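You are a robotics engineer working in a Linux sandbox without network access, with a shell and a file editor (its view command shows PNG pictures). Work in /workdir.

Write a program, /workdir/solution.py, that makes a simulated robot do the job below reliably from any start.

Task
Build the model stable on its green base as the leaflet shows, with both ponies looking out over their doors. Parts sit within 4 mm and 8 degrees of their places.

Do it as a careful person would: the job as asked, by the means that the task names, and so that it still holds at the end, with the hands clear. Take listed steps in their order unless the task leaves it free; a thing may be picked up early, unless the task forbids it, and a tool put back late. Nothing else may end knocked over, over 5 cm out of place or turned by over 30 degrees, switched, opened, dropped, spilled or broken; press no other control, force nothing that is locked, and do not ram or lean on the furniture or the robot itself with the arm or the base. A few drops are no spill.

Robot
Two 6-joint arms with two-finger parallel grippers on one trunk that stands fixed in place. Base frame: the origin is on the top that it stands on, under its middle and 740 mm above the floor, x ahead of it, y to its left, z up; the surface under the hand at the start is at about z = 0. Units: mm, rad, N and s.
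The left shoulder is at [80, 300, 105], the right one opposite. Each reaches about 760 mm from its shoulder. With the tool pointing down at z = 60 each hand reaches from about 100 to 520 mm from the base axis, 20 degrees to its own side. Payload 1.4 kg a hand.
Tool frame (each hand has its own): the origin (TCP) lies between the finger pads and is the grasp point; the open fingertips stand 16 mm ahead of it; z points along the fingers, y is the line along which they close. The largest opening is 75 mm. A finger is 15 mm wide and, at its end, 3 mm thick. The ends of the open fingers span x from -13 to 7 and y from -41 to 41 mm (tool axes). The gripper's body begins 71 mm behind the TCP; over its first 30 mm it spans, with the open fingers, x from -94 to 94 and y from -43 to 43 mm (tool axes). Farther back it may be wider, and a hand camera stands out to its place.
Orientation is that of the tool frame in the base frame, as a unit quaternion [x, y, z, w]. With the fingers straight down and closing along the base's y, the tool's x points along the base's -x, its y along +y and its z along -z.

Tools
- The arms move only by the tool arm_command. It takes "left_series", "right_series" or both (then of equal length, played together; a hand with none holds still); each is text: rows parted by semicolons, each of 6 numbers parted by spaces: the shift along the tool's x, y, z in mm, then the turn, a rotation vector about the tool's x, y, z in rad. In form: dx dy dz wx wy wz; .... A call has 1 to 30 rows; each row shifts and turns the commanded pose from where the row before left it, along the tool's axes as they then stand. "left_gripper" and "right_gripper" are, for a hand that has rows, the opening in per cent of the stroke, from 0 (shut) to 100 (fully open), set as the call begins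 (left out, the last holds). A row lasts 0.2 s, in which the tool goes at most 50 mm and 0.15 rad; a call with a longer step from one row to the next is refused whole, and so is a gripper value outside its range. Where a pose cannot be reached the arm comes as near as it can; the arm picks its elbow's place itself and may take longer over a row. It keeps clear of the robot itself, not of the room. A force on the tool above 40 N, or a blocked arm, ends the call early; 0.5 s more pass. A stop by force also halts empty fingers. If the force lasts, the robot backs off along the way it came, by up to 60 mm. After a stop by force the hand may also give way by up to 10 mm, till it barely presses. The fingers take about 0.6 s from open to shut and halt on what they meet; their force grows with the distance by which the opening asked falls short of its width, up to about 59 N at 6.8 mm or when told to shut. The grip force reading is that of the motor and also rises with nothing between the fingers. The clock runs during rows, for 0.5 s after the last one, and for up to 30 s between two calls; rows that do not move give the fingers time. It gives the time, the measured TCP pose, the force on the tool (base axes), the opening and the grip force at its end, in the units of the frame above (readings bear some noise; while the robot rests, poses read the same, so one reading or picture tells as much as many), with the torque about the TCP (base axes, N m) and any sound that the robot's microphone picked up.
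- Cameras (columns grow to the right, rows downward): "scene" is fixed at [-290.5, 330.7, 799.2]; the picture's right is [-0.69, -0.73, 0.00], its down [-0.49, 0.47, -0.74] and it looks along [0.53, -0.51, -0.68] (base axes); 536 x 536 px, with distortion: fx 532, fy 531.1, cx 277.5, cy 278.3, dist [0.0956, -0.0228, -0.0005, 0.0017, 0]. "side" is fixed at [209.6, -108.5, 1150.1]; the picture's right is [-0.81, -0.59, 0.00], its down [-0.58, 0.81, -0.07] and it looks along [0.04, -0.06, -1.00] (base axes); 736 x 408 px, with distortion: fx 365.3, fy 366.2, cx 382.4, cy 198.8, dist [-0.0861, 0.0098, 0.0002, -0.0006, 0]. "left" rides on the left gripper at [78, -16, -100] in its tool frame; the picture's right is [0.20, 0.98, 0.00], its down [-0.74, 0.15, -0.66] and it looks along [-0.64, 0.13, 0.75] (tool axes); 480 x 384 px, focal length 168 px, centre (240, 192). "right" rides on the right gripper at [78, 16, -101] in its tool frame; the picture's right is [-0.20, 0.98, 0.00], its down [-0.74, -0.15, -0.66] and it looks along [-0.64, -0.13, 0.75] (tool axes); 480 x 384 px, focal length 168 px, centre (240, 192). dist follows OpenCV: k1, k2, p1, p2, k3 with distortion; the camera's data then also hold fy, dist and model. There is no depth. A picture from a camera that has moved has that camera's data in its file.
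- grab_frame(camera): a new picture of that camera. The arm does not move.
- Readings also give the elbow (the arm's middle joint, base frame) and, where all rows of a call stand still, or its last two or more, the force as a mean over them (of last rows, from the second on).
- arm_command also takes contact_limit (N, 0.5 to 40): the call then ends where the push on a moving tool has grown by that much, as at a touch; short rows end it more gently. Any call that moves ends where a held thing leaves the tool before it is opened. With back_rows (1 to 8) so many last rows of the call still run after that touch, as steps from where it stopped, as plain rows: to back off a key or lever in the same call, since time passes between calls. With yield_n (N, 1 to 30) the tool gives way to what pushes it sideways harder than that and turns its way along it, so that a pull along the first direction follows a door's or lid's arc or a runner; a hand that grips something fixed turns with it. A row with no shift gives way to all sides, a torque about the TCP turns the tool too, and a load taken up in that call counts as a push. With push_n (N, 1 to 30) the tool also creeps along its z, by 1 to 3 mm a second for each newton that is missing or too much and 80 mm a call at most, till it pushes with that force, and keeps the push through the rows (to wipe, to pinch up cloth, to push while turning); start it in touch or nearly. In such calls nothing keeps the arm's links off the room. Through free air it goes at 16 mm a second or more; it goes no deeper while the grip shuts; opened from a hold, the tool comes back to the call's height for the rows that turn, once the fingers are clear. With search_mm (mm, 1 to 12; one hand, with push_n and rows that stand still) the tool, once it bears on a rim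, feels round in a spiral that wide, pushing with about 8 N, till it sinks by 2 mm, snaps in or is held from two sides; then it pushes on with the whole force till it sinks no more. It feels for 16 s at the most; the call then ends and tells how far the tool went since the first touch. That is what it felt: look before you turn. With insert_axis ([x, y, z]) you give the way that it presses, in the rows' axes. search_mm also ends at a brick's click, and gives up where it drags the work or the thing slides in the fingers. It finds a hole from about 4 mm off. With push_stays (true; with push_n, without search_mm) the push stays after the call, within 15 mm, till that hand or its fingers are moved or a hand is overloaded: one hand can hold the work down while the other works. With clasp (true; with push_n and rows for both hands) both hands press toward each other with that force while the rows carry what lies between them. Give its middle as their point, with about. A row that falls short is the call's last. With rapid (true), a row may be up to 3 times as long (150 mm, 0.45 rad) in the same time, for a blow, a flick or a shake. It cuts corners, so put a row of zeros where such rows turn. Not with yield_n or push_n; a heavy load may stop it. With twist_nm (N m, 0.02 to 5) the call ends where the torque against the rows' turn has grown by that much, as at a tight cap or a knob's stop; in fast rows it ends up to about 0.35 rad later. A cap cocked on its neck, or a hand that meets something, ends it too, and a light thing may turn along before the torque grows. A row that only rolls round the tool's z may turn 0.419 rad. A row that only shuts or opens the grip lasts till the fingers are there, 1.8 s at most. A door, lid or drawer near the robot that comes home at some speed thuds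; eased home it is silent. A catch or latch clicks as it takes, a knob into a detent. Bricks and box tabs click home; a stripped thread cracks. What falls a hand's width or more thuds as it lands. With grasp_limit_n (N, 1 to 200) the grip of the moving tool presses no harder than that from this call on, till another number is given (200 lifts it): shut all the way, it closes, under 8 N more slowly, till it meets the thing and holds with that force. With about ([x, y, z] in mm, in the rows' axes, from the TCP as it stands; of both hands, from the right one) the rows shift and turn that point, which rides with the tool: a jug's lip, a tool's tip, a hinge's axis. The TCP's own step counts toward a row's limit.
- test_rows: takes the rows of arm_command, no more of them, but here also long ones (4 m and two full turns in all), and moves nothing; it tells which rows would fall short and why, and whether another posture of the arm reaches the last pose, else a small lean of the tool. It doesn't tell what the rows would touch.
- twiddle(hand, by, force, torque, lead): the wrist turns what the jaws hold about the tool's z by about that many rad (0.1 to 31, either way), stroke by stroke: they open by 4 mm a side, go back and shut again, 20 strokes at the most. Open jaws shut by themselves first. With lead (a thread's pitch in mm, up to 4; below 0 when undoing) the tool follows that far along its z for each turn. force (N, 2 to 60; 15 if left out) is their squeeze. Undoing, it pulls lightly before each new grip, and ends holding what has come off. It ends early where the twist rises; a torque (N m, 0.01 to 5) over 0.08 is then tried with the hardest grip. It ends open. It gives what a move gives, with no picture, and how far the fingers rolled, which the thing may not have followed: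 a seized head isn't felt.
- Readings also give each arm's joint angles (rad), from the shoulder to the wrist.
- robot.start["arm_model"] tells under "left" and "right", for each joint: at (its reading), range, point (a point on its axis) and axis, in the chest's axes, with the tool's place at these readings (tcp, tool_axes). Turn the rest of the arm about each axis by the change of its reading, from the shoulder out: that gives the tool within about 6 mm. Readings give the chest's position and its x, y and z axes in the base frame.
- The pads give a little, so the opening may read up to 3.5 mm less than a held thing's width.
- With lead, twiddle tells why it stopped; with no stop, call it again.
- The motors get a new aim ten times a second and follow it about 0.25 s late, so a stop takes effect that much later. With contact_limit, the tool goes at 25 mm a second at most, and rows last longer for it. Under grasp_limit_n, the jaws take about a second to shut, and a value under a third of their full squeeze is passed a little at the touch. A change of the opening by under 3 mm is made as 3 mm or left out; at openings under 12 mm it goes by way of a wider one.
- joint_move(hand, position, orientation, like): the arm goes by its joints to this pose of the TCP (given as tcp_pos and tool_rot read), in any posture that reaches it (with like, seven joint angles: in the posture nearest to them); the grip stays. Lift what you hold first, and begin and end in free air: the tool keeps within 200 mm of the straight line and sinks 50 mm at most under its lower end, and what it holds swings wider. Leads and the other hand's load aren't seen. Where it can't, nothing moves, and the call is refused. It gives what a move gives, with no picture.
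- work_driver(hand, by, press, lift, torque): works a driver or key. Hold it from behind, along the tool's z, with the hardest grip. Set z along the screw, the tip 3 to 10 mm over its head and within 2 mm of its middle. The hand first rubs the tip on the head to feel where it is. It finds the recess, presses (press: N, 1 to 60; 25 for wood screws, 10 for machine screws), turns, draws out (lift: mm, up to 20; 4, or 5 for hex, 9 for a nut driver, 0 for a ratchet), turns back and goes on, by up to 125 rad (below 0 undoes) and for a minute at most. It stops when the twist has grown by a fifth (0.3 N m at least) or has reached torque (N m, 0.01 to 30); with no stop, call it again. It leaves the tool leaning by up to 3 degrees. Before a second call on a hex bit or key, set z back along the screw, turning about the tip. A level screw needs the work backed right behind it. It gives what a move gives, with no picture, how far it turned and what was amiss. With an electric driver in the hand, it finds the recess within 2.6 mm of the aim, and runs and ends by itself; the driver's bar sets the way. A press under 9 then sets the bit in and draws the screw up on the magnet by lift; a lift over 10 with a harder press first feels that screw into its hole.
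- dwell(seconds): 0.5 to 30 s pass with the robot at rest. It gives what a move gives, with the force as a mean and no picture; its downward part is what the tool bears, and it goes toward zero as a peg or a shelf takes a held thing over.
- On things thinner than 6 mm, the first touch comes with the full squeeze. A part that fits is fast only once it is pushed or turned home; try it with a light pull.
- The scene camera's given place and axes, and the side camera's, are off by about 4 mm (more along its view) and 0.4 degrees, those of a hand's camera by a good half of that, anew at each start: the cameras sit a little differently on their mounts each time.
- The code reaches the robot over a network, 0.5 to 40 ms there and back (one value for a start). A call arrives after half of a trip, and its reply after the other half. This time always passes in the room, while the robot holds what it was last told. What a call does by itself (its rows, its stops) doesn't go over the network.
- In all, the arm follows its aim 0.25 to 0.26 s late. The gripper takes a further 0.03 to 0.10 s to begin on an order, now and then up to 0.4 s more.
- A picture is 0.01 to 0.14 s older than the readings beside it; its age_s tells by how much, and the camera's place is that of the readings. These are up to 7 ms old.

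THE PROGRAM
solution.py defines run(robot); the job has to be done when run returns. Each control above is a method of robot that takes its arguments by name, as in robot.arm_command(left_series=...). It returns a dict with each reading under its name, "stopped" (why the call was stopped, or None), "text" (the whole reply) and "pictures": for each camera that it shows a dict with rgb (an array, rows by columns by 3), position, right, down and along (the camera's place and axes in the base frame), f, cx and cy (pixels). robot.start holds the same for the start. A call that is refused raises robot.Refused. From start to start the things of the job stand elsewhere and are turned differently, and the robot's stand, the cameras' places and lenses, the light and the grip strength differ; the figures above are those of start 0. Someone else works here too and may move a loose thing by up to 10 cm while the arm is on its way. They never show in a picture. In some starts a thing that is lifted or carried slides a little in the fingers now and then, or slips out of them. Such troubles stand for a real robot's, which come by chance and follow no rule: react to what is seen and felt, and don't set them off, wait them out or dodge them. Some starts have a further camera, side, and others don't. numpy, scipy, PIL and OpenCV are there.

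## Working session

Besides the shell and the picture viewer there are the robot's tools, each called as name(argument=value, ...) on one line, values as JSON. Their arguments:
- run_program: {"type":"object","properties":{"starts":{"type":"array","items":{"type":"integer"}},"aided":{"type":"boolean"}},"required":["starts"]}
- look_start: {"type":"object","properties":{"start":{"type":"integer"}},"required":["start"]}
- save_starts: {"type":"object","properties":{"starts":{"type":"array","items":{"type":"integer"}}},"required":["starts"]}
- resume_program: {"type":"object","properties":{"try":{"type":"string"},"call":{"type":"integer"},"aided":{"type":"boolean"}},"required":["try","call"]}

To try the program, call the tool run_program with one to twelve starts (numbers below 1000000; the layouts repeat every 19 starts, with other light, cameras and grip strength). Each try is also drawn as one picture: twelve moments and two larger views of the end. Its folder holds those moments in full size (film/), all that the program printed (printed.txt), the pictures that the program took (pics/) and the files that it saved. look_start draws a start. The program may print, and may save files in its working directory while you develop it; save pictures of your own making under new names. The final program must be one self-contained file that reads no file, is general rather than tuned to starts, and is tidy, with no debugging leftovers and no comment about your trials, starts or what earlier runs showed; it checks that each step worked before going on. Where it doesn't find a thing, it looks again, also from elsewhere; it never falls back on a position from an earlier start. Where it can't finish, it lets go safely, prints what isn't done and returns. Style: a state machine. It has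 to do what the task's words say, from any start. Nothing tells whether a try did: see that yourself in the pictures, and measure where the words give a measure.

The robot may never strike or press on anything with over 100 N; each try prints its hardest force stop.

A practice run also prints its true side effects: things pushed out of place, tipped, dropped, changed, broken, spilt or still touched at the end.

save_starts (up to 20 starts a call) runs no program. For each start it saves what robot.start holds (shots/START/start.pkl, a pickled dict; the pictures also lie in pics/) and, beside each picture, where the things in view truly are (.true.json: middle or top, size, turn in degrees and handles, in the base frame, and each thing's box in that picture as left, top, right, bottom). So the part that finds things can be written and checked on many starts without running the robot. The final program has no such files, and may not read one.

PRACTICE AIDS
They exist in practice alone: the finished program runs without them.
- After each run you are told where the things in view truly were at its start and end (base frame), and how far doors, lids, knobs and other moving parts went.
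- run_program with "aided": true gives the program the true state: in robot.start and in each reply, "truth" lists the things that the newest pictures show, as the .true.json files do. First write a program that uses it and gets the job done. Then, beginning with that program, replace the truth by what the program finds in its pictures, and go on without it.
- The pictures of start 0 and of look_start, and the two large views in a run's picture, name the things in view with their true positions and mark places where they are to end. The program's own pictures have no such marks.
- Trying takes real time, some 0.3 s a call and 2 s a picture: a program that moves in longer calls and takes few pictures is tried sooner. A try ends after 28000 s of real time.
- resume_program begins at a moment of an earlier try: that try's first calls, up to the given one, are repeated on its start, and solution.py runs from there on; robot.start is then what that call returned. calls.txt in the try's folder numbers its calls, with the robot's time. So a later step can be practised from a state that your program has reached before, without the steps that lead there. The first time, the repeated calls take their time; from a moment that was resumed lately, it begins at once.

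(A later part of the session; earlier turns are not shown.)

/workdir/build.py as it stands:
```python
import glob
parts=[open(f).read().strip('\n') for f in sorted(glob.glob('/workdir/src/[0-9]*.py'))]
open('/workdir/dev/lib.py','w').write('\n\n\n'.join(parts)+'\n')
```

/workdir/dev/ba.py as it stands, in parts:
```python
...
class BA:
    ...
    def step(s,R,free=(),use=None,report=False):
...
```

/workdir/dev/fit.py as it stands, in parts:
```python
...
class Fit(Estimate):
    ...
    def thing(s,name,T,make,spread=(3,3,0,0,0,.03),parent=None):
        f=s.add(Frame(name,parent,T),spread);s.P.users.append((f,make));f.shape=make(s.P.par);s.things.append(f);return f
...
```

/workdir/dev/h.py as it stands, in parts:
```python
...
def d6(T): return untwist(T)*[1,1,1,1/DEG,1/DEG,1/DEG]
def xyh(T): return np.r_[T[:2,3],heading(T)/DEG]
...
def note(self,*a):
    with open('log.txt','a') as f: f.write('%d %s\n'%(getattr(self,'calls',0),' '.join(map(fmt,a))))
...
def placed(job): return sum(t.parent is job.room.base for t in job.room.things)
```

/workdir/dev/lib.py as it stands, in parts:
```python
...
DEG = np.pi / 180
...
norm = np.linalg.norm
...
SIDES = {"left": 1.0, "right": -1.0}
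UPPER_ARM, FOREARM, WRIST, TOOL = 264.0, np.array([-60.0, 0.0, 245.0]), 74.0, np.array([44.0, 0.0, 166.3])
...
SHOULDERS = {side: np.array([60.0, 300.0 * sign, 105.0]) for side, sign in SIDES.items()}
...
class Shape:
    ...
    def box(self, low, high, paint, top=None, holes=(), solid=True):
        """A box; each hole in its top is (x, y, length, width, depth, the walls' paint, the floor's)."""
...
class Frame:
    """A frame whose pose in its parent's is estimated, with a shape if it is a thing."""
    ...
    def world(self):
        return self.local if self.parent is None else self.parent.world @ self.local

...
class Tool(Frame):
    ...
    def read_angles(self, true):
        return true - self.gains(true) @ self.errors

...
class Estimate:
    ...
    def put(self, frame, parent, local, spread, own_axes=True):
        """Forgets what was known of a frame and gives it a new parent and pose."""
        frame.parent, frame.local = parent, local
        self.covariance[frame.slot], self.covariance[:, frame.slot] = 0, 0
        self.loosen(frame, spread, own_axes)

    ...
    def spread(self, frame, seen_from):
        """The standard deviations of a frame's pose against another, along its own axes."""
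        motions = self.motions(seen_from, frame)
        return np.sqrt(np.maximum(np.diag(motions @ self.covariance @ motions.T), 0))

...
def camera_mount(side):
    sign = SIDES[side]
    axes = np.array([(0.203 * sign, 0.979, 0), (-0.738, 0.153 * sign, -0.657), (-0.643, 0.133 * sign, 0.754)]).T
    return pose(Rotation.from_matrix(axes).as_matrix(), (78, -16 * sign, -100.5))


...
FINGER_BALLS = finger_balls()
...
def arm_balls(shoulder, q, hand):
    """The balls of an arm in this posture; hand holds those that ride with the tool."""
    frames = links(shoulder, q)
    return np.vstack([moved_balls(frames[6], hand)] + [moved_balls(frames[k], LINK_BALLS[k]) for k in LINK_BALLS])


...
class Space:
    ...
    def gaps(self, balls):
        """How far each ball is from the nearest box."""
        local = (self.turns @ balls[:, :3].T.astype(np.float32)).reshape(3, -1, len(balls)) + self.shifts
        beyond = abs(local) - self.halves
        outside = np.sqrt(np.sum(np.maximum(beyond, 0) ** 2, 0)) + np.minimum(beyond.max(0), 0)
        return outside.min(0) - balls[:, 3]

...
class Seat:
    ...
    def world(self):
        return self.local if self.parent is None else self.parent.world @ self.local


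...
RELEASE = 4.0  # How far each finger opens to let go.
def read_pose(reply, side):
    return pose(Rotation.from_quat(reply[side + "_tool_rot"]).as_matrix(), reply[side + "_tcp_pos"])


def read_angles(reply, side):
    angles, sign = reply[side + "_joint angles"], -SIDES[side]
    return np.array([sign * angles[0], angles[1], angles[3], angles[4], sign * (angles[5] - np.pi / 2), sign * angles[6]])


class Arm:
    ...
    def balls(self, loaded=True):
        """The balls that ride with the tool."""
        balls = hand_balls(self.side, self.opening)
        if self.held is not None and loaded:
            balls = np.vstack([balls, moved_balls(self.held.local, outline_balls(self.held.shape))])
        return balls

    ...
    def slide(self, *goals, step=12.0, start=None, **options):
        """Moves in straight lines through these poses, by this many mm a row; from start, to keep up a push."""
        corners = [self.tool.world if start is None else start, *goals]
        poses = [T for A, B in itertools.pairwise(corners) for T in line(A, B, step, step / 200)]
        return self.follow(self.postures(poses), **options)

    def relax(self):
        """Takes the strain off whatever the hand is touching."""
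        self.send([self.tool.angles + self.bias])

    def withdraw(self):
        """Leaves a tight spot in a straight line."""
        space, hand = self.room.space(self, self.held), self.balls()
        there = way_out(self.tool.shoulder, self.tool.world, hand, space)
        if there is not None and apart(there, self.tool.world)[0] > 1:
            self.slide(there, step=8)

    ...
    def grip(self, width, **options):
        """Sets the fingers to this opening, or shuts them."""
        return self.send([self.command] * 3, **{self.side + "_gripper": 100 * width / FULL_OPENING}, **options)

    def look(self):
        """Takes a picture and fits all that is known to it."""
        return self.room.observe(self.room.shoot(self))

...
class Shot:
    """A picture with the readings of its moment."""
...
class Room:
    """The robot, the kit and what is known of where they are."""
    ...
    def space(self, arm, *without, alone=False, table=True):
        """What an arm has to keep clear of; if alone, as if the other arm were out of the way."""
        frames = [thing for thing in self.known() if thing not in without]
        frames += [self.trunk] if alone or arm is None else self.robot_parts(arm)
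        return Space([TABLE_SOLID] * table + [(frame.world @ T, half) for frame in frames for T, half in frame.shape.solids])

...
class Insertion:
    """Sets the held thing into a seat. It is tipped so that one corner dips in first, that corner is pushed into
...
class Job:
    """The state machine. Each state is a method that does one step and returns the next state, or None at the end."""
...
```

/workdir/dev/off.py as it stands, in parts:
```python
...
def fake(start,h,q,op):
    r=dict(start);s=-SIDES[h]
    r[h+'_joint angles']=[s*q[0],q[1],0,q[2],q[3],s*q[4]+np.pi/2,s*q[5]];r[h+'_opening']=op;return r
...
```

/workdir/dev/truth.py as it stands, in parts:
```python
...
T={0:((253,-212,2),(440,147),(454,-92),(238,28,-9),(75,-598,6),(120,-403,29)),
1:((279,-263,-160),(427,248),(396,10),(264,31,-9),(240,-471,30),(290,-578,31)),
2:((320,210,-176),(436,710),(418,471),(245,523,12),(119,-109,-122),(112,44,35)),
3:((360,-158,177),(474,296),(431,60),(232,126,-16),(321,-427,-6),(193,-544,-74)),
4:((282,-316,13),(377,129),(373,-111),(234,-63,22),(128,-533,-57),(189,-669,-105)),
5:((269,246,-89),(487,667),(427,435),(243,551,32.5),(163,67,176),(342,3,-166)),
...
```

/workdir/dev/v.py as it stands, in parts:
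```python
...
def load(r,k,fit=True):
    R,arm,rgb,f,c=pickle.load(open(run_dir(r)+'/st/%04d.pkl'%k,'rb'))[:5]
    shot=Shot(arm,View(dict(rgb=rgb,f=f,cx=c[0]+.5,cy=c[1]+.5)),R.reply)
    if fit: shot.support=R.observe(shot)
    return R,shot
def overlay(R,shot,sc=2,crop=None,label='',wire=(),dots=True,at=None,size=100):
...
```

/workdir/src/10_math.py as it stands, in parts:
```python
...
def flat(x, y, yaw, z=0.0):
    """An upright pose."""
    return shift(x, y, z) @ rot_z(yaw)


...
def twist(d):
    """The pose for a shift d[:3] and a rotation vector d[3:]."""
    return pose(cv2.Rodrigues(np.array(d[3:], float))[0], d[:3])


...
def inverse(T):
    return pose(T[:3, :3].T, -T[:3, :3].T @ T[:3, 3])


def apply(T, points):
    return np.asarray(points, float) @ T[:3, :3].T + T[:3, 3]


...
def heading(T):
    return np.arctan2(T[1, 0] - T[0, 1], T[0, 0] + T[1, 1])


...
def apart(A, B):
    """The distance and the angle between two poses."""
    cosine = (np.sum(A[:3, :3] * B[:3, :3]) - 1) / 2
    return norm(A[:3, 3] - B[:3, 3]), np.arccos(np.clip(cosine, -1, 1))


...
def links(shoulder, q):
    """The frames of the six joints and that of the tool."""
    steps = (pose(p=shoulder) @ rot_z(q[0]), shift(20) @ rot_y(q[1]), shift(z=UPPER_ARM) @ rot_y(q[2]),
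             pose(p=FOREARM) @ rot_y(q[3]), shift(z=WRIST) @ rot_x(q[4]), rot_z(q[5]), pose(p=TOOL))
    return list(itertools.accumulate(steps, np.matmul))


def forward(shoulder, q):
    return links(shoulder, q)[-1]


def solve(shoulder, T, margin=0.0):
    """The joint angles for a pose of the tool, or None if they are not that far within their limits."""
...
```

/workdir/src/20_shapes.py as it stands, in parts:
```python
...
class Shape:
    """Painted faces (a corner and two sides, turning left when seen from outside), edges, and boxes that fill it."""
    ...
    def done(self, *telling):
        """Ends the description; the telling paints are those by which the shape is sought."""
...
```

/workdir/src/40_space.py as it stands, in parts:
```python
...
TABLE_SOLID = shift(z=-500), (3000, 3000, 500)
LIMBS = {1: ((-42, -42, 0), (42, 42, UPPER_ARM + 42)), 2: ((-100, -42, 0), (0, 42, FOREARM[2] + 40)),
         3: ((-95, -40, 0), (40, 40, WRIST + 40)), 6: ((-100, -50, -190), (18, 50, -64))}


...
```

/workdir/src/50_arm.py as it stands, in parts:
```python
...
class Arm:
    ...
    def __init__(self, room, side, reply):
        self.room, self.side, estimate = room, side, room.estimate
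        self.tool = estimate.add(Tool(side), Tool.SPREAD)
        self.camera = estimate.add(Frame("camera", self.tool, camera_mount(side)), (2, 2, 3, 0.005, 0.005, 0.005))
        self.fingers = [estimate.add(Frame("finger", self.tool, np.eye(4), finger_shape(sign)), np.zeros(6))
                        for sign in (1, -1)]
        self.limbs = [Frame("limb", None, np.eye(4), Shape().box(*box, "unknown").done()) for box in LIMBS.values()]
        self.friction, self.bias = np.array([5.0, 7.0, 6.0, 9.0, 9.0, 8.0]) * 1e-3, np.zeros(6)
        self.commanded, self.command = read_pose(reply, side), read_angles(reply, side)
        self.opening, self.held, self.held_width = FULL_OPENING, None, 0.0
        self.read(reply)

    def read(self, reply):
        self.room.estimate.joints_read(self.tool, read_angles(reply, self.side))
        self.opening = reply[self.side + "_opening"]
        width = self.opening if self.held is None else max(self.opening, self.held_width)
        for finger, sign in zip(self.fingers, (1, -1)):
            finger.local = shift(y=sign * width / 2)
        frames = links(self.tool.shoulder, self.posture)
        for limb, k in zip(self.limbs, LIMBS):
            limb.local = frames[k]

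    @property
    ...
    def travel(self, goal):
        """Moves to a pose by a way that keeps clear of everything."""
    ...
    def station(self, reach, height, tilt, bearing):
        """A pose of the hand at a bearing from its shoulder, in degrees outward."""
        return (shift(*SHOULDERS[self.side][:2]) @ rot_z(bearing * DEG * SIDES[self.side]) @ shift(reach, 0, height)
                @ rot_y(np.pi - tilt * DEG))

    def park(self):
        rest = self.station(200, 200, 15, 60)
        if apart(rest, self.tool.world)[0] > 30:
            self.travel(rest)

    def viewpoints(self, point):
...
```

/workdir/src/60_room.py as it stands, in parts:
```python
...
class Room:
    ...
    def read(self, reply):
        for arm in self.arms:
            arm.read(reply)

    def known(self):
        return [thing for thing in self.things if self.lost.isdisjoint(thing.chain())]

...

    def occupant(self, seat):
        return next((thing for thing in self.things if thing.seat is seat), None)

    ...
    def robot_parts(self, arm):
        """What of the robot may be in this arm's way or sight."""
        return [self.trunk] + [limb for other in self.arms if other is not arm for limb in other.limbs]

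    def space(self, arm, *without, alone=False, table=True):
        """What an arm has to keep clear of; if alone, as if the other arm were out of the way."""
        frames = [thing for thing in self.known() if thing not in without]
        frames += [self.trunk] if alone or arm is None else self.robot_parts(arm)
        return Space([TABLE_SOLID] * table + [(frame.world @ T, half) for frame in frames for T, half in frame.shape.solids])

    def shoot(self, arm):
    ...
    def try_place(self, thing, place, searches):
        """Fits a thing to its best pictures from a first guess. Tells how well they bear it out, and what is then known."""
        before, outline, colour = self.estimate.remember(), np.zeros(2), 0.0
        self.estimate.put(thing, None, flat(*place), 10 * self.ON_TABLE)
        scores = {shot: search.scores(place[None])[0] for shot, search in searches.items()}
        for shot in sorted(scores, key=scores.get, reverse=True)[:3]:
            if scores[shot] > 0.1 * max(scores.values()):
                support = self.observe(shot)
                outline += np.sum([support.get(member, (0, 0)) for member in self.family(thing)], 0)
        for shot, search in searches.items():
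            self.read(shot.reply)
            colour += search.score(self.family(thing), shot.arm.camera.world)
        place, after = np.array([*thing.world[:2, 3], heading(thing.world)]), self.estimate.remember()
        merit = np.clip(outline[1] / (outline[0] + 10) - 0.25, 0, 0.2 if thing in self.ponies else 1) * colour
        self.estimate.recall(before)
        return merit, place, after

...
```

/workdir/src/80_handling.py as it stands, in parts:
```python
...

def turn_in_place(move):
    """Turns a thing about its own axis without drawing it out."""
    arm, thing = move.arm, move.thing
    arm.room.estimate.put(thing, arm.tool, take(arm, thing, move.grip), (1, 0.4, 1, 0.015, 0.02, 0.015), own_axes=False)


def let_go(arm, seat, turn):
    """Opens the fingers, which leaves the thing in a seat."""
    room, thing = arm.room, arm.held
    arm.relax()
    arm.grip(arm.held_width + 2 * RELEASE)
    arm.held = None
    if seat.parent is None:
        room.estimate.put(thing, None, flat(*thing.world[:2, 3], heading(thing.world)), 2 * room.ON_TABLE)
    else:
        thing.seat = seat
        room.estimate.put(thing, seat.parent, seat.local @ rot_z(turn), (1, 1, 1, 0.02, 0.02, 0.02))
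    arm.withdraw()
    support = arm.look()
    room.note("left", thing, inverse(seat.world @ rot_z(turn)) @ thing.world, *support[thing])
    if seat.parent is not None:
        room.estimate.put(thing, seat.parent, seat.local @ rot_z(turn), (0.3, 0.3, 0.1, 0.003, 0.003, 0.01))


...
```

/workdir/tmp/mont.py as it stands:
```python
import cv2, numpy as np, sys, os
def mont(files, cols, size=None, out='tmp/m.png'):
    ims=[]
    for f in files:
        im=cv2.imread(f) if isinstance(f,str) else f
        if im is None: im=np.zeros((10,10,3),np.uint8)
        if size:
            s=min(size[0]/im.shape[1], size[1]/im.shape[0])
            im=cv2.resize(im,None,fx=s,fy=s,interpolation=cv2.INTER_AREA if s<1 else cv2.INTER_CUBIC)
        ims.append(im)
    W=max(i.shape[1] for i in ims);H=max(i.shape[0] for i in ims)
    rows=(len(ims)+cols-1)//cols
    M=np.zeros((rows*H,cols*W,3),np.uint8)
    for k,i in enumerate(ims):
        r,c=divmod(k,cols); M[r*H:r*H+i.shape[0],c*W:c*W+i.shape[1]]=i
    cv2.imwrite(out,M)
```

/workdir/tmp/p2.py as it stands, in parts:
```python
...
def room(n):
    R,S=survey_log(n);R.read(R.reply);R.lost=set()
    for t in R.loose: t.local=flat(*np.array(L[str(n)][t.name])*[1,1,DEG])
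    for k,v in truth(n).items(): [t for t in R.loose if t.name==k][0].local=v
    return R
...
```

run_program(starts=[4,2,3])

```text
start 4: the program ran to its end; ended at 93 s after 37 calls; force stops 0; side effects: none; picture: runs/018_start4/film.png
truly, at the start (base frame, mm): stable base middle [282.0, -316.0, 8.0], turned 13.0 degrees; grooved post middle [377.0, 129.0, 64.0], turned -91.0 degrees; grooved post middle [376.0, 81.0, 64.0], turned -91.0 degrees; grooved post middle [375.0, 33.0, 64.0], turned -91.0 degrees; grooved post middle [375.0, -15.0, 64.0], turned -91.0 degrees; grooved post middle [374.0, -63.0, 64.0], turned -91.0 degrees; grooved post middle [373.0, -111.0, 64.0], turned -91.0 degrees; red wall middle [176.0, 81.0, 55.0], turned 22.0 degrees; red wall middle [190.0, 45.0, 55.0], turned 22.0 degrees; red wall middle [205.0, 9.0, 55.0], turned 22.0 degrees; red wall middle [220.0, -27.0, 55.0], turned 22.0 degrees; stall divider middle [234.0, -63.0, 55.0], turned 22.0 degrees; green half door middle [249.0, -99.0, 33.0], turned 22.0 degrees; green half door middle [264.0, -135.0, 33.0], turned 22.0 degrees; brown pony middle [128.0, -533.0, 39.0], turned -57.0 degrees; grey pony middle [189.0, -669.0, 39.0], turned -105.0 degrees
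truly, at the end (base frame, mm): stable base middle [282.0, -316.0, 8.0], turned 13.0 degrees; grooved post middle [377.0, 129.0, 64.0], turned -91.0 degrees; grooved post middle [376.0, 81.0, 64.0], turned -91.0 degrees; grooved post middle [375.0, 33.0, 64.0], turned -91.0 degrees; grooved post middle [375.0, -15.0, 64.0], turned -91.0 degrees; grooved post middle [374.0, -63.0, 64.0], turned -91.0 degrees; grooved post middle [373.0, -111.0, 64.0], turned -91.0 degrees; red wall middle [176.0, 81.0, 55.0], turned 22.0 degrees; red wall middle [190.0, 45.0, 55.0], turned 22.0 degrees; red wall middle [205.0, 9.0, 55.0], turned 22.0 degrees; red wall middle [220.0, -27.0, 55.0], turned 22.0 degrees; stall divider middle [234.0, -63.0, 55.0], turned 22.0 degrees; green half door middle [249.0, -99.0, 33.0], turned 22.0 degrees; green half door middle [264.0, -135.0, 33.0], turned 22.0 degrees; brown pony middle [128.0, -533.0, 39.0], turned -57.0 degrees; grey pony middle [189.0, -669.0, 39.0], turned -105.0 degrees

start 2: the program ran to its end; ended at 99 s after 37 calls; force stops 0; side effects: none; picture: runs/018_start2/film.png
truly, at the start (base frame, mm): stable base middle [320.0, 210.0, 8.0], turned -176.0 degrees; grooved post middle [436.0, 710.0, 64.0], turned -94.0 degrees; grooved post middle [433.0, 662.0, 64.0], turned -94.0 degrees; grooved post middle [429.0, 614.0, 64.0], turned -94.0 degrees; grooved post middle [425.0, 566.0, 64.0], turned -94.0 degrees; grooved post middle [422.0, 518.0, 64.0], turned -94.0 degrees; grooved post middle [418.0, 471.0, 64.0], turned -94.0 degrees; red wall middle [212.0, 676.0, 55.0], turned 12.0 degrees; red wall middle [221.0, 638.0, 55.0], turned 12.0 degrees; red wall middle [229.0, 599.0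, 55.0], turned 12.0 degrees; red wall middle [237.0, 561.0, 55.0], turned 12.0 degrees; stall divider middle [245.0, 523.0, 55.0], turned 12.0 degrees; green half door middle [253.0, 485.0, 33.0], turned 12.0 degrees; green half door middle [261.0, 447.0, 33.0], turned 12.0 degrees; brown pony middle [119.0, -109.0, 39.0], turned -122.0 degrees; grey pony middle [112.0, 44.0, 39.0], turned 35.0 degrees
truly, at the end (base frame, mm): stable base middle [320.0, 210.0, 8.0], turned -176.0 degrees; grooved post middle [436.0, 710.0, 64.0], turned -94.0 degrees; grooved post middle [433.0, 662.0, 64.0], turned -94.0 degrees; grooved post middle [429.0, 614.0, 64.0], turned -94.0 degrees; grooved post middle [425.0, 566.0, 64.0], turned -94.0 degrees; grooved post middle [422.0, 518.0, 64.0], turned -94.0 degrees; grooved post middle [418.0, 471.0, 64.0], turned -94.0 degrees; red wall middle [212.0, 676.0, 55.0], turned 12.0 degrees; red wall middle [221.0, 638.0, 55.0], turned 12.0 degrees; red wall middle [229.0, 599.0, 55.0], turned 12.0 degrees; red wall middle [237.0, 561.0, 55.0], turned 12.0 degrees; stall divider middle [245.0, 523.0, 55.0], turned 12.0 degrees; green half door middle [253.0, 485.0, 33.0], turned 12.0 degrees; green half door middle [261.0, 447.0, 33.0], turned 12.0 degrees; brown pony middle [119.0, -109.0, 39.0], turned -122.0 degrees; grey pony middle [112.0, 44.0, 39.0], turned 35.0 degrees

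start 3: the program ran to its end; ended at 101 s after 37 calls; force stops 0; side effects: none; picture: runs/018_start3/film.png
truly, at the start (base frame, mm): stable base middle [360.0, -158.0, 8.0], turned 177.0 degrees; grooved post middle [474.0, 296.0, 64.0], turned -100.0 degrees; grooved post middle [465.0, 249.0, 64.0], turned -100.0 degrees; grooved post middle [457.0, 202.0, 64.0], turned -100.0 degrees; grooved post middle [448.0, 155.0, 64.0], turned -100.0 degrees; grooved post middle [440.0, 107.0, 64.0], turned -100.0 degrees; grooved post middle [431.0, 60.0, 64.0], turned -100.0 degrees; red wall middle [277.0, 276.0, 55.0], turned -16.0 degrees; red wall middle [266.0, 238.0, 55.0], turned -16.0 degrees; red wall middle [254.0, 201.0, 55.0], turned -16.0 degrees; red wall middle [243.0, 163.0, 55.0], turned -16.0 degrees; stall divider middle [232.0, 126.0, 55.0], turned -16.0 degrees; green half door middle [221.0, 89.0, 33.0], turned -16.0 degrees; green half door middle [210.0, 51.0, 33.0], turned -16.0 degrees; brown pony middle [321.0, -427.0, 39.0], turned -6.0 degrees; grey pony middle [193.0, -544.0, 39.0], turned -74.0 degrees
truly, at the end (base frame, mm): stable base middle [360.0, -158.0, 8.0], turned 177.0 degrees; grooved post middle [474.0, 296.0, 64.0], turned -100.0 degrees; grooved post middle [465.0, 249.0, 64.0], turned -100.0 degrees; grooved post middle [457.0, 202.0, 64.0], turned -100.0 degrees; grooved post middle [448.0, 155.0, 64.0], turned -100.0 degrees; grooved post middle [440.0, 107.0, 64.0], turned -100.0 degrees; grooved post middle [431.0, 60.0, 64.0], turned -100.0 degrees; red wall middle [277.0, 276.0, 55.0], turned -16.0 degrees; red wall middle [266.0, 238.0, 55.0], turned -16.0 degrees; red wall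 middle [254.0, 201.0, 55.0], turned -16.0 degrees; red wall middle [243.0, 163.0, 55.0], turned -16.0 degrees; stall divider middle [232.0, 126.0, 55.0], turned -16.0 degrees; green half door middle [221.0, 89.0, 33.0], turned -16.0 degrees; green half door middle [210.0, 51.0, 33.0], turned -16.0 degrees; brown pony middle [321.0, -427.0, 39.0], turned -6.0 degrees; grey pony middle [193.0, -544.0, 39.0], turned -74.0 degrees
```

```bash
cd /workdir; tail -8 runs/018_start4/log.txt | cut -c1-200; cat > dev/fake.py <<'E'
# kinematic smoke test: perfect sight, joints with a dead band, no contact
import sys,os
os.environ.setdefault('OPENBLAS_NUM_THREADS','1')
sys.path.insert(0,'/workdir/dev')
import h,lib,json,collections
from h import *
from off import fake
L=json.load(open('/workdir/tmp/layouts.json'))
class Refused(Exception): pass
class Fake:
    Refused=Refused
    def __init__(s,n):
        s.start={k:v for k,v in pickle.load(open('/workdir/shots/%d/start.pkl'%n,'rb')).items() if k!='pictures'}
        s.r=dict(s.start,stopped=None,text='');s.q={a:read_angles(s.r,a) for a in SIDES};s.T={a:read_pose(s.r,a) for a in SIDES};s.rng=np.random.default_rng(n);s.rows=0;s.pics=0;s.worst=[]
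    def arm_command(s,**k):
        for a in SIDES:
            if a+'_series' not in k: continue
            op=s.r[a+'_opening'];text='';A=s.job.room.arms[a=='right'];mv=s.job.move
            if a+'_gripper' in k: op=k[a+'_gripper']*.75 or (s.width-1)
            sp=s.job.room.space(A,A.held);hand=A.balls(False)
            for row in k[a+'_series'].split(';'):
                d=np.array(row.split(),float);assert norm(d[:3])<=50 and norm(d[3:])<=.15;s.rows+=1
                s.T[a]=s.T[a]@twist(d);q=solve(SHOULDERS[a],s.T[a])
                if q is None: text='out of reach';continue
                band=.007+.002*s.rng.normal(size=6);e=q-s.q[a];s.q[a]=np.where(abs(e)>band,q-np.sign(e)*band,s.q[a])
                g=sp.gaps(arm_balls(SHOULDERS[a],s.q[a],hand));nf=2*len(FINGER_BALLS)
                if g[nf:].min()<0 or (g[:nf].min()<0 and op>20 and s.width not in (57.6,7.6)): s.job.room.note('TOUCH',float(g[:nf].min()),float(g[nf:].min()))
            s.r=fake(s.r,a,s.q[a],op);T=forward(SHOULDERS[a],s.q[a]);s.r[a+'_tcp_pos']=T[:3,3];s.r[a+'_tool_rot']=Rotation.from_matrix(T[:3,:3]).as_quat();s.r['text']=text
        return s.r
    width=0
def go(n,verbose=False):
    rb=Fake(n);log=[]
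    Room.note=lambda s,*a:log.append('%d %s'%(getattr(s,'calls',0),' '.join(map(fmt,a))))
    def shoot(R,arm): rb.pics+=1;return Shot(arm,None,R.reply)
    def observe(R,shot): shot.fitted=True;return collections.defaultdict(lambda:(100,100))
    def find(R,t,shots): t.local=flat(*np.array(L[str(n)][t.name])*[1,1,DEG]);R.lost.discard(t);return True
    Room.shoot,Room.observe,Room.find=shoot,observe,find;h.dump=lambda *a:0
    if not hasattr(lib,'_take'): lib._take=lib.take
    def take(arm,thing,grip,*a): rb.width=grip.width;return lib._take(arm,thing,grip,*a)
    lib.take=take
    for name,f in getattr(h,'FAKE',{}).items(): setattr(lib,name,f)
    job=rb.job=Job(rb);state=job.survey;t0=time.time()
    try:
        while state: state=job.step(state) if hasattr(job,'step') else state()
    except Exception:
        import traceback;log.append('CRASH '+traceback.format_exc()[-600:])
    open('/workdir/tmp/fake%d.txt'%n,'w').write('\n'.join(log))
    bad=[l for l in log if any(w in l for w in ('CRASH','TOUCH','STOP','TROUBLE'))]
    print(n,'placed',placed(job),'calls',job.room.calls,'pics',rb.pics,'rows',rb.rows,'retries',sum('RETRY' in l for l in log),'%.0fs'%(time.time()-t0),len(bad),bad[:2],bad[-1] if len(bad)>2 else '',flush=True)
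if __name__=='__main__':
    for n in ([n for n in range(19) if n!=15] if sys.argv[1]=='all' else map(int,sys.argv[1].split(','))): go(n)
E
./r dev/fake.py 4
```

```text
  File "/workdir/dev/h.py", line 52, in drive
    state=job.step(state) if hasattr(job,'step') else state()
                                                      ~~~~~^^
  File "/workdir/dev/lib.py", line 1865, in arrange
    slide_base(move)
    ^^^^^^^^^^
NameError: name 'slide_base' is not defined

4 placed 0 calls 21 pics 15 rows 235 retries 0 4s 1 ['CRASH Traceback (most recent call last):\n  File "/workdir/dev/fake.py", line 44, in go\n    while state: state=job.step(state) if hasattr(job,\'step\') else state()\n                                                                   ~~~~~^^\n  File "/workdir/dev/lib.py", line 1865, in arrange\n    slide_base(move)\n    ^^^^^^^^^^\nNameError: name \'slide_base\' is not defined\n'] 
```

```bash
cd /workdir; python - <<'E'
s=open('src/80_handling.py').read()
s=s[:s.index('def turn_in_place')]+'''def slide_base(move):
    """Drags the base over the table, pulling the farther the more it lags."""
    arm, base, goal, room = move.arm, move.thing, move.seat.world, move.arm.room
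    take(arm, base, move.grip)
    aim = arm.tool.world
    for _ in range(3):
        held, start, aim = inverse(arm.tool.world) @ base.world, aim, goal @ inverse(base.world) @ aim
        arm.slide(aim, start=start, step=6, free=False)
        room.stand(base, arm.tool.world @ held, 4)
        arm.look()
        room.note("drag", base, inverse(goal) @ base.world)
        distance, angle = apart(base.world, goal)
        if distance < 5 and angle < 2 * DEG:
            break
    arm.relax()
    arm.grip(move.grip.width + 2 * RELEASE)
    arm.withdraw()
    room.stand(base, base.world, 3)
    arm.look()


'''+s[s.index('def let_go'):]
s=s.replace('''        room.estimate.put(thing, None, flat(*thing.world[:2, 3], heading(thing.world)), 2 * room.ON_TABLE)
''','''        room.stand(thing, thing.world, 2)
''')
open('src/80_handling.py','w').write(s)
s=open('src/60_room.py').read()
s=s.replace('''    def occupant(''','''    def stand(self, thing, world, doubt):
        """Takes a thing to stand on the table below this pose, give or take so many mm."""
        self.estimate.put(thing, None, flat(*world[:2, 3], heading(world)), doubt * self.ON_TABLE)

    def occupant(''')
s=s.replace("self.estimate.put(thing, None, flat(*place), 10 * self.ON_TABLE)","self.stand(thing, flat(*place), 10)")
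open('src/60_room.py','w').write(s)
E
python build.py; sed -i "s/log.append('CRASH '+traceback.format_exc()\[-600:\])/log.append('CRASH '+' '.join(traceback.format_exc()[-330:].replace('^','').replace('~','').split()))/" dev/fake.py;  (./r dev/fake.py 2,3 > tmp/o1.txt &) ; ./r dev/fake.py 4,12; sleep 8; cat tmp/o1.txt
```

```text
4 placed 0 calls 83 pics 67 rows 545 retries 10 4s 4 ['39 TOUCH -0.72 61.30', '39 TOUCH -0.77 61.30'] CRASH File "/workdir/dev/lib.py", line 1921, in place Insertion(move.arm, move.seat, move.turn).run() File "/workdir/dev/lib.py", line 1859, in run raise Trouble(f"the {self.thing.name} does not go in") lib.Trouble: the trough does not go in
12 placed 0 calls 83 pics 67 rows 541 retries 10 3s 4 ['39 TOUCH -0.62 42.88', '39 TOUCH -0.62 42.88'] CRASH File "/workdir/dev/lib.py", line 1921, in place Insertion(move.arm, move.seat, move.turn).run() File "/workdir/dev/lib.py", line 1859, in run raise Trouble(f"the {self.thing.name} does not go in") lib.Trouble: the trough does not go in
2 placed 0 calls 87 pics 67 rows 668 retries 10 5s 14 ['37 TOUCH 15.06 -0.07', '38 TOUCH 14.28 -0.02'] CRASH File "/workdir/dev/lib.py", line 1921, in place Insertion(move.arm, move.seat, move.turn).run() File "/workdir/dev/lib.py", line 1859, in run raise Trouble(f"the {self.thing.name} does not go in") lib.Trouble: the trough does not go in
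3 placed 0 calls 84 pics 68 rows 558 retries 10 5s 4 ['39 TOUCH -0.67 26.16', '39 TOUCH -0.61 26.09'] CRASH File "/workdir/dev/lib.py", line 1921, in place Insertion(move.arm, move.seat, move.turn).run() File "/workdir/dev/lib.py", line 1859, in run raise Trouble(f"the {self.thing.name} does not go in") lib.Trouble: the trough does not go in
```

```bash
cd /workdir; python - <<'E'
s=open('dev/fake.py').read()
s=s.replace("def go(n","""_m=Insertion.measure
def measure(s,label,look=True):
    m=_m(s,label,look)
    if label=='push': m[:2]=np.maximum(m[:2],0)
    return m
Insertion.measure=measure
def go(n""")
s=s.replace("if g[nf:].min()<0 or (g[:nf].min()<0 and op>20 and s.width not in (57.6,7.6)): s.job.room.note('TOUCH',float(g[:nf].min()),float(g[nf:].min()))",
"if g[nf:].min()<0 or (g[:nf].min()<-1.2 and s.width not in (57.6,7.6)): b=arm_balls(SHOULDERS[a],s.q[a],hand)[g.argmin()];s.job.room.note('TOUCH',float(g[:nf].min()),float(g[nf:].min()),b)")
open('dev/fake.py','w').write(s)
E
(./r dev/fake.py 2,3 > tmp/o1.txt &) ; ./r dev/fake.py 4,12; sleep 8; cat tmp/o1.txt
```

```text
4 placed 18 calls 424 pics 276 rows 3200 retries 0 11s 39 ['58 TOUCH -1.64 42.53 [178.9 -671.6 46.3 2.5]', '58 TOUCH -1.60 42.07 [178.9 -671.6 45.8 2.5]'] 410 TOUCH -1.30 30.33 [383.8 -158.5 52.3 2.0]
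12 placed 18 calls 469 pics 295 rows 3661 retries 0 13s 35 ['58 TOUCH -2.25 42.19 [282.5 -550.3 31.5 1.6]', '58 TOUCH -2.25 42.19 [282.5 -550.3 31.5 1.6]'] 436 TOUCH -1.72 17.64 [566.9 -628.2 51.8 1.6]
2 placed 18 calls 457 pics 296 rows 3315 retries 0 12s 53 ['37 TOUCH 15.06 -0.07 [127.4 -252.8 238.0 40.0]', '38 TOUCH 14.28 -0.02 [127.3 -252.7 237.4 40.0]'] 443 TOUCH -1.20 41.20 [420.1 427.8 37.4 1.6]
3 placed 18 calls 528 pics 338 rows 3991 retries 0 15s 40 ['58 TOUCH -2.20 45.48 [313.9 -436.5 30.9 1.6]', '58 TOUCH -1.99 45.48 [310.7 -437.3 41.9 2.5]'] 490 TOUCH -2.32 40.62 [436.4 17.6 54.4 2.5]
```

```bash
cd /workdir; python - <<'E'
s=open('src/60_room.py').read()
s=s.replace('''    def space(self, arm, *without, alone=False, table=True):
        """What an arm has to keep clear of; if alone, as if the other arm were out of the way."""
        frames = [thing for thing in self.known() if thing not in without]
        frames += [self.trunk] if alone or arm is None else self.robot_parts(arm)
''','''    def space(self, arm, *without, alone=False, table=True):
        """What an arm has to keep clear of; if alone, with the other arm parked."""
        frames = [self.trunk] + [thing for thing in self.known() if thing not in without]
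        frames += [limb for other in self.arms if arm and other is not arm
                   for limb in (other.parked_limbs if alone else other.limbs)]
''')
open('src/60_room.py','w').write(s)
s=open('src/50_arm.py').read()
s=s.replace('''        self.limbs = [Frame("limb", None, np.eye(4), Shape().box(*box, "unknown").done()) for box in LIMBS.values()]
''','''        self.rest = self.station(200, 200, 15, 60)
        self.limbs = self.parked_limbs = self.limbs_at(solve(self.tool.shoulder, self.rest))
''').replace('''        frames = links(self.tool.shoulder, self.posture)
        for limb, k in zip(self.limbs, LIMBS):
            limb.local = frames[k]
''','''        self.limbs = self.limbs_at(self.posture)

    def limbs_at(self, posture):
        frames = links(self.tool.shoulder, posture)
        return [Frame("limb", None, frames[k], shape) for k, shape in LIMBS.items()]
''').replace('''        rest = self.station(200, 200, 15, 60)
        if apart(rest, self.tool.world)[0] > 30:
            self.travel(rest)
''','''        if apart(self.rest, self.tool.world)[0] > 30:
            self.travel(self.rest)
''')
open('src/50_arm.py','w').write(s)
s=open('src/40_space.py').read()
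s=s.replace('''LIMBS = {1: ((-42, -42, 0), (42, 42, UPPER_ARM + 42)), 2: ((-100, -42, 0), (0, 42, FOREARM[2] + 40)),
         3: ((-95, -40, 0), (40, 40, WRIST + 40)), 6: ((-100, -50, -190), (18, 50, -64))}
''','''LIMBS = {link: Shape().box(low, high, "unknown").done() for link, low, high in (
    (1, (-42, -42, 0), (42, 42, UPPER_ARM + 42)), (2, (-100, -42, 0), (0, 42, FOREARM[2] + 40)),
    (3, (-95, -40, 0), (40, 40, WRIST + 40)), (6, (-100, -50, -190), (18, 50, -64)))}
''')
open('src/40_space.py','w').write(s)
E
sed -i 's/g\[:nf\].min()<-1.2 and/g[:nf].min()<(0 if op>s.width else -4) and/' dev/fake.py; python build.py; (./r dev/fake.py 0,1,2,3,4,5,6,7,8 > tmp/o1.txt &) ; ./r dev/fake.py 9,10,11,12,13,14,16,17,18 > tmp/o2.txt; sleep 15; cat tmp/o1.txt tmp/o2.txt | cut -c1-330
```

```text
0 placed 17 calls 416 pics 263 rows 3370 retries 0 10s 4 ['394 TOUCH -1.92 17.11 [171.6 -193.2 123.2 10.7]', '394 TOUCH -1.92 17.11 [171.6 -193.2 123.2 10.7]'] CRASH File "/workdir/dev/lib.py", line 1916, in choose room.note("=====", thing, self.goal.local[:2, 3], move.arm.side, move.seat is self.goal, inverse(move.grip.pose), m
1 placed 18 calls 492 pics 311 rows 4034 retries 0 15s 3 ['434 TOUCH -1.76 17.41 [218.2 -305.8 123.5 10.7]', '434 TOUCH -1.76 17.41 [218.2 -305.8 123.5 10.7]'] 434 TOUCH -1.76 17.41 [218.2 -305.8 123.5 10.7]
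2 placed 18 calls 451 pics 296 rows 3317 retries 0 12s 3 ['387 TOUCH -0.32 22.07 [218.0 199.3 128.2 10.7]', '387 TOUCH -0.32 22.07 [218.0 199.3 128.2 10.7]'] 387 TOUCH -0.32 22.07 [218.0 199.3 128.2 10.7]
3 placed 18 calls 528 pics 338 rows 3991 retries 0 14s 3 ['461 TOUCH -1.90 16.53 [281.3 -84.0 122.6 10.7]', '461 TOUCH -1.90 16.53 [281.3 -84.0 122.6 10.7]'] 461 TOUCH -1.90 16.53 [281.3 -84.0 122.6 10.7]
4 placed 18 calls 424 pics 276 rows 3200 retries 0 11s 6 ['358 TOUCH -0.61 14.64 [402.7 -381.9 126.7 10.7]', '358 TOUCH -0.61 14.64 [402.7 -381.9 126.7 10.7]'] 381 TOUCH -3.14 19.40 [313.2 -449.7 125.3 10.7]
9 placed 17 calls 429 pics 272 rows 3458 retries 1 12s 1 ['CRASH File "/workdir/dev/lib.py", line 1916, in choose room.note("=====", thing, self.goal.local[:2, 3], move.arm.side, move.seat is self.goal, inverse(move.grip.pose), move.cost) AttributeError: \'NoneType\' object has no attribute \'arm\''] 
10 placed 18 calls 458 pics 288 rows 3667 retries 0 14s 1 ['273 TOUCH -0.22 65.13 [406.5 -194.8 109.4 1.6]'] 
11 placed 18 calls 476 pics 298 rows 3821 retries 0 12s 0 [] 
12 placed 18 calls 469 pics 295 rows 3661 retries 0 12s 3 ['426 TOUCH -0.59 23.43 [251.2 -292.3 127.3 6.8]', '426 TOUCH -0.59 23.43 [251.2 -292.3 127.3 6.8]'] 426 TOUCH -0.59 23.43 [251.2 -292.3 127.3 6.8]
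13 placed 18 calls 502 pics 319 rows 3934 retries 0 14s 0 [] 
14 placed 18 calls 446 pics 290 rows 3290 retries 0 12s 3 ['367 TOUCH -0.23 22.46 [209.8 202.8 116.4 8.7]', '367 TOUCH -0.23 22.46 [209.8 202.8 116.4 8.7]'] 367 TOUCH -0.23 22.46 [209.8 202.8 116.4 8.7]
16 placed 18 calls 449 pics 284 rows 3673 retries 0 12s 6 ['369 TOUCH -0.81 16.17 [400.9 -258.9 118.0 8.7]', '369 TOUCH -0.81 16.17 [400.9 -258.9 118.0 8.7]'] 390 TOUCH -1.12 22.75 [321.7 -181.3 116.7 8.7]
17 placed 18 calls 462 pics 294 rows 3541 retries 0 12s 0 [] Traceback (most recent call last):
  File "/workdir/dev/fake.py", line 57, in <module>
    for n in ([n for n in range(19) if n!=15] if sys.argv[1]=='all' else map(int,sys.argv[1].split(','))): go(n)
                                                                                                           ~~^^^
  File "/workdir/dev/fake.py", line 55, in go
    print(n,'placed',placed(job),'calls',job.room.calls,'pics',rb.pics,'rows',rb.rows,'retries',sum('RETRY' in l for l in log),'%.0fs'%(time.time()-t0),len(bad),bad[:2],bad[-1] if len(bad)>2 else '',flush=True)
                                         ^^^^^^^^^^^^^^
AttributeError: 'Room' object has no attribute 'calls'. Did you mean: 'call'?
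Traceback (most recent call last):
  File "/workdir/dev/fake.py", line 57, in <module>
    for n in ([n for n in range(19) if n!=15] if sys.argv[1]=='all' else map(int,sys.argv[1].split(','))): go(n)
                                                                                                           ~~^^^
  File "/workdir/dev/fake.py", line 55, in go
    print(n,'placed',placed(job),'calls',job.room.calls,'pics',rb.pics,'rows',rb.rows,'retries',sum('RETRY' in l for l in log),'%.0fs'%(time.time()-t0),len(bad),bad[:2],bad[-1] if len(bad)>2 else '',flush=True)
                                         ^^^^^^^^^^^^^^
AttributeError: 'Room' object has no attribute 'calls'. Did you mean: 'call'?
```

```bash
cd /workdir; tail -1 tmp/fake5.txt; tail -1 tmp/fake18.txt; python - <<'E'
import pickle
for n in (0,5,18):
    s=pickle.load(open('shots/%d/start.pkl'%n,'rb'));print(s['left_tcp_pos'],s['right_tcp_pos'])
E
```

```text
CRASH File "/workdir/dev/lib.py", line 1283, in slide return self.follow(self.postures(poses), **options) File "/workdir/dev/lib.py", line 1276, in postures raise Trouble(f"the {self.side} hand cannot reach that") lib.Trouble: the left hand cannot reach thatCRASH File "/workdir/dev/lib.py", line 1283, in slide return self.follow(self.postures(poses), **options) File "/workdir/dev/lib.py", line 1276, in postures raise Trouble(f"the {self.side} hand cannot reach that") lib.Trouble: the left hand cannot reach that[398.4, 294.7, 125.4] [397.0, -295.0, 123.8]
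[85.9, 637.5, 116.3] [398.3, -295.2, 120.9]
[67.5, 571.3, 125.2] [395.9, -295.2, 127.6]
```

run_program(starts=[4,2])

```text
start 4: the program ran to its end; ended at 301 s after 210 calls; force stops 0; side effects: st pony grey is still touched; picture: runs/019_start4/film.png
truly, at the start (base frame, mm): stable base middle [282.0, -316.0, 8.0], turned 13.0 degrees; grooved post middle [377.0, 129.0, 64.0], turned -91.0 degrees; grooved post middle [376.0, 81.0, 64.0], turned -91.0 degrees; grooved post middle [375.0, 33.0, 64.0], turned -91.0 degrees; grooved post middle [375.0, -15.0, 64.0], turned -91.0 degrees; grooved post middle [374.0, -63.0, 64.0], turned -91.0 degrees; grooved post middle [373.0, -111.0, 64.0], turned -91.0 degrees; red wall middle [176.0, 81.0, 55.0], turned 22.0 degrees; red wall middle [190.0, 45.0, 55.0], turned 22.0 degrees; red wall middle [205.0, 9.0, 55.0], turned 22.0 degrees; red wall middle [220.0, -27.0, 55.0], turned 22.0 degrees; stall divider middle [234.0, -63.0, 55.0], turned 22.0 degrees; green half door middle [249.0, -99.0, 33.0], turned 22.0 degrees; green half door middle [264.0, -135.0, 33.0], turned 22.0 degrees; brown pony middle [128.0, -533.0, 39.0], turned -57.0 degrees; grey pony middle [189.0, -669.0, 39.0], turned -105.0 degrees
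truly, at the end (base frame, mm): stable base middle [370.0, -361.0, 8.0], turned 40.0 degrees; grooved post middle [377.0, 129.0, 64.0], turned -91.0 degrees; grooved post middle [376.0, 81.0, 64.0], turned -91.0 degrees; grooved post middle [375.0, 33.0, 64.0], turned -91.0 degrees; grooved post middle [375.0, -15.0, 64.0], turned -91.0 degrees; grooved post middle [374.0, -63.0, 64.0], turned -91.0 degrees; grooved post middle [373.0, -111.0, 64.0], turned -91.0 degrees; red wall middle [176.0, 81.0, 55.0], turned 22.0 degrees; red wall middle [190.0, 45.0, 55.0], turned 22.0 degrees; red wall middle [205.0, 9.0, 55.0], turned 22.0 degrees; red wall middle [220.0, -27.0, 55.0], turned 22.0 degrees; stall divider middle [234.0, -63.0, 55.0], turned 22.0 degrees; green half door middle [249.0, -99.0, 33.0], turned 22.0 degrees; green half door middle [264.0, -135.0, 33.0], turned 22.0 degrees; brown pony middle [128.0, -533.0, 39.0], turned -57.0 degrees; grey pony middle [163.0, -483.0, 193.0], turned -60.0 degrees

start 2: the program ran to its end; ended at 412 s after 305 calls; force stops 0; side effects: st post5 is still touched; picture: runs/019_start2/film.png
truly, at the start (base frame, mm): stable base middle [320.0, 210.0, 8.0], turned -176.0 degrees; grooved post middle [436.0, 710.0, 64.0], turned -94.0 degrees; grooved post middle [433.0, 662.0, 64.0], turned -94.0 degrees; grooved post middle [429.0, 614.0, 64.0], turned -94.0 degrees; grooved post middle [425.0, 566.0, 64.0], turned -94.0 degrees; grooved post middle [422.0, 518.0, 64.0], turned -94.0 degrees; grooved post middle [418.0, 471.0, 64.0], turned -94.0 degrees; red wall middle [212.0, 676.0, 55.0], turned 12.0 degrees; red wall middle [221.0, 638.0, 55.0], turned 12.0 degrees; red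 wall middle [229.0, 599.0, 55.0], turned 12.0 degrees; red wall middle [237.0, 561.0, 55.0], turned 12.0 degrees; stall divider middle [245.0, 523.0, 55.0], turned 12.0 degrees; green half door middle [253.0, 485.0, 33.0], turned 12.0 degrees; green half door middle [261.0, 447.0, 33.0], turned 12.0 degrees; brown pony middle [119.0, -109.0, 39.0], turned -122.0 degrees; grey pony middle [112.0, 44.0, 39.0], turned 35.0 degrees
truly, at the end (base frame, mm): stable base middle [312.0, 220.0, 8.0], turned -156.0 degrees; grooved post middle [436.0, 710.0, 64.0], turned -94.0 degrees; grooved post middle [433.0, 662.0, 64.0], turned -94.0 degrees; grooved post middle [429.0, 614.0, 64.0], turned -94.0 degrees; grooved post middle [425.0, 566.0, 64.0], turned -94.0 degrees; grooved post middle [422.0, 518.0, 64.0], turned -94.0 degrees; grooved post middle [156.0, 468.0, 182.0], turned -120.0 degrees; red wall middle [212.0, 676.0, 55.0], turned 12.0 degrees; red wall middle [221.0, 638.0, 55.0], turned 12.0 degrees; red wall middle [229.0, 599.0, 55.0], turned 12.0 degrees; red wall middle [237.0, 561.0, 55.0], turned 12.0 degrees; stall divider middle [245.0, 523.0, 55.0], turned 12.0 degrees; green half door middle [253.0, 485.0, 33.0], turned 12.0 degrees; green half door middle [261.0, 447.0, 33.0], turned 12.0 degrees; brown pony middle [370.0, 224.0, 51.0], turned 114.0 degrees; grey pony middle [270.0, 180.0, 51.0], turned 114.0 degrees
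```

```bash
cd /workdir; sed -n '/===== grey/,$p' runs/019_start4/log.txt | grep -v "take\|hold" | cut -c1-110 | head -22; echo; sed -n '/===== post/,$p' runs/019_start2/log.txt | grep -v "take\|hold" | cut -c1-110 | head -24; tail -2 runs/019_start2/log.txt
```

```text
91 ===== grey pony [55.0 25.0] right True [4.2 0.0 47.0 -0.0 -170.0 -0.0] 1.69
102 opening 16.1
104 in hand grey pony [-0.9 -0.2 0.6 0.8 -0.3 -0.3] 47 34 opening 16.1
104 signs [1.0 -1.0]
107 refit grey pony 0.62 0.62
109 hover [5.2 2.5 4.8 1.6] [11.9 5.3 -0.3]
111 dip [5.9 5.7 -2.0 4.1] [12.6 5.7 0.3]
113 push [-0.3 0.2 -1.8 -2.2] [13.7 6.5 0.8]
115 righted [-0.4 -0.0 -2.8 -0.1] [1.3 0.6 0.1]
115 RETRY
115 failed [-0.4 -0.0 -2.8 -0.1] [1.3 0.6 0.1]
117 refit grey pony 0.75 0.73
119 hover [6.9 4.1 5.8 2.5] [12.3 5.5 0.4]
121 hover [4.9 4.0 5.2 2.6] [12.5 5.5 0.1]
123 dip [5.0 4.2 -2.4 2.8] [12.4 5.6 0.1]
125 push [-0.2 0.3 -2.3 -1.8] [13.7 6.7 0.4]
127 righted [-0.3 0.0 -2.5 0.1] [1.3 0.6 -0.1]
127 RETRY
127 failed [-0.3 0.0 -2.5 0.1] [1.3 0.6 -0.1]
129 refit grey pony 0.71 0.71
131 hover [5.2 4.3 4.8 3.0] [12.3 5.6 0.0]
133 dip [5.0 4.3 -2.1 3.0] [12.6 5.3 -0.0]

197 ===== post [-110.0 80.0] left True [38.0 0.0 65.8 173.9 -0.0 -46.6] 2.24
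208 opening 17.3
210 in hand post [-0.8 0.0 -0.9 -0.7 0.3 0.1] 86 81 opening 17.3
210 signs [-1.0 -1.0]
213 refit post 0.94 0.91
215 hover [2.7 4.9 9.2 3.7] [16.3 -15.4 0.4]
217 hover [4.5 4.9 5.4 3.5] [15.9 -15.9 -0.2]
219 dip [4.9 4.7 -3.5 3.3] [15.7 -16.1 -0.0]
221 push [-5.8 -5.4 -2.7 -6.8] [16.2 -16.1 -0.1]
221 RETRY
221 failed [-5.8 -5.4 -2.7 -6.8] [16.2 -16.1 -0.1]
223 refit post 0.95 0.95
225 hover [2.2 3.5 3.4 2.2] [16.0 -16.3 0.3]
227 hover [4.4 4.2 3.1 2.8] [16.0 -16.2 0.2]
229 dip [4.3 4.1 -1.8 2.7] [15.9 -15.8 -0.0]
231 push [-5.5 -4.2 -1.1 -5.6] [16.1 -15.7 -0.2]
231 RETRY
231 failed [-5.5 -4.2 -1.1 -5.6] [16.1 -15.7 -0.2]
233 refit post 0.95 0.95
235 hover [3.9 3.3 4.1 1.8] [15.9 -16.0 -0.1]
237 dip [4.9 3.7 -0.4 2.3] [15.9 -16.1 -0.1]
240 push [-6.5 -4.2 -1.6 -5.6] [16.0 -15.8 0.0]
240 RETRY
240 failed [-6.5 -4.2 -1.6 -5.6] [16.0 -15.8 0.0]
lib.Trouble: the post does not go in
```

```bash
cd /workdir; grep "left\|take post" runs/019_start2/log.txt runs/019_start4/log.txt | cut -c1-120; cat > tmp/t.py <<'E'
from v import *
ims=[]
for k in (219,221):
    R,s=load('019_start2',k);v=s.arm.held
    ims.append(overlay(R,s,1.5,crop=(0,0,480,260),label=k));ims.append(overlay(R,s,5,at=apply(v.world,(0,0,20)),size=(140,78),label=k))
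    print(R.estimate.spread(v,R.base),xyh(R.base.world),s.arm.tool.errors[:9]*1000,d6(inverse(camera_mount('left'))@s.arm.camera.local))
mont(ims,2)
E
./r tmp/t.py
```

```text
runs/019_start2/log.txt:58 ===== trough [55.0 -72.0] left True [13.0 0.0 22.5 -110.4 -110.4 29.6] 3.54
runs/019_start2/log.txt:68 STOP None time: 140.9 left_tcp_pos: [149.1, -225.9, 36.2] left_tool_rot: [0.87, 0.422, -0.229
runs/019_start2/log.txt:97 left trough [-0.5 -0.3 0.1 0.4 -0.7 -0.3] 84 71
runs/019_start2/log.txt:124 left brown pony [0.5 0.5 0.0 -0.0 -0.0 -0.1] 37 37
runs/019_start2/log.txt:126 ===== brown pony [-55.0 25.0] left True [19.8 -0.0 42.8 177.3 -0.0 -31.3] 1.59
runs/019_start2/log.txt:162 left brown pony [-0.6 -0.4 0.6 0.1 -0.0 0.0] 37 36
runs/019_start2/log.txt:164 ===== grey pony [55.0 25.0] left True [27.0 -0.0 38.7 173.9 -0.0 -46.6] 1.68
runs/019_start2/log.txt:194 left grey pony [-0.6 -0.3 0.7 -0.0 -0.2 0.1] 50 47
runs/019_start2/log.txt:197 ===== post [-110.0 80.0] left True [38.0 0.0 65.8 173.9 -0.0 -46.6] 2.24
runs/019_start2/log.txt:202 take post [2.9 0.1 0.5 -0.2 0.6 0.4]
runs/019_start2/log.txt:204 take post [3.1 -3.4 -0.3 0.3 -0.1 0.2]
runs/019_start2/log.txt:206 take post [1.1 -1.6 0.7 0.1 -0.2 -0.1]
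runs/019_start4/log.txt:89 left trough [-0.2 0.3 0.1 0.0 -0.2 0.2] 87 74
[0.5 0.4 0.5 0.  0.  0. ] [ 312.6  222.2 -157.2] [-691.   620.  2458.9    7.6   -8.6    0.8    4.7   32.6   30.5] [-2.3 -0.4 -0.5 -0.   0.2 -0.3]
[0.5 0.4 0.5 0.  0.  0. ] [ 312.6  222.3 -157.2] [-721.8  615.8 2461.3    7.6   -8.7    1.     4.7   32.6   30.5] [-2.3 -0.4 -0.5 -0.   0.2 -0.3]
```

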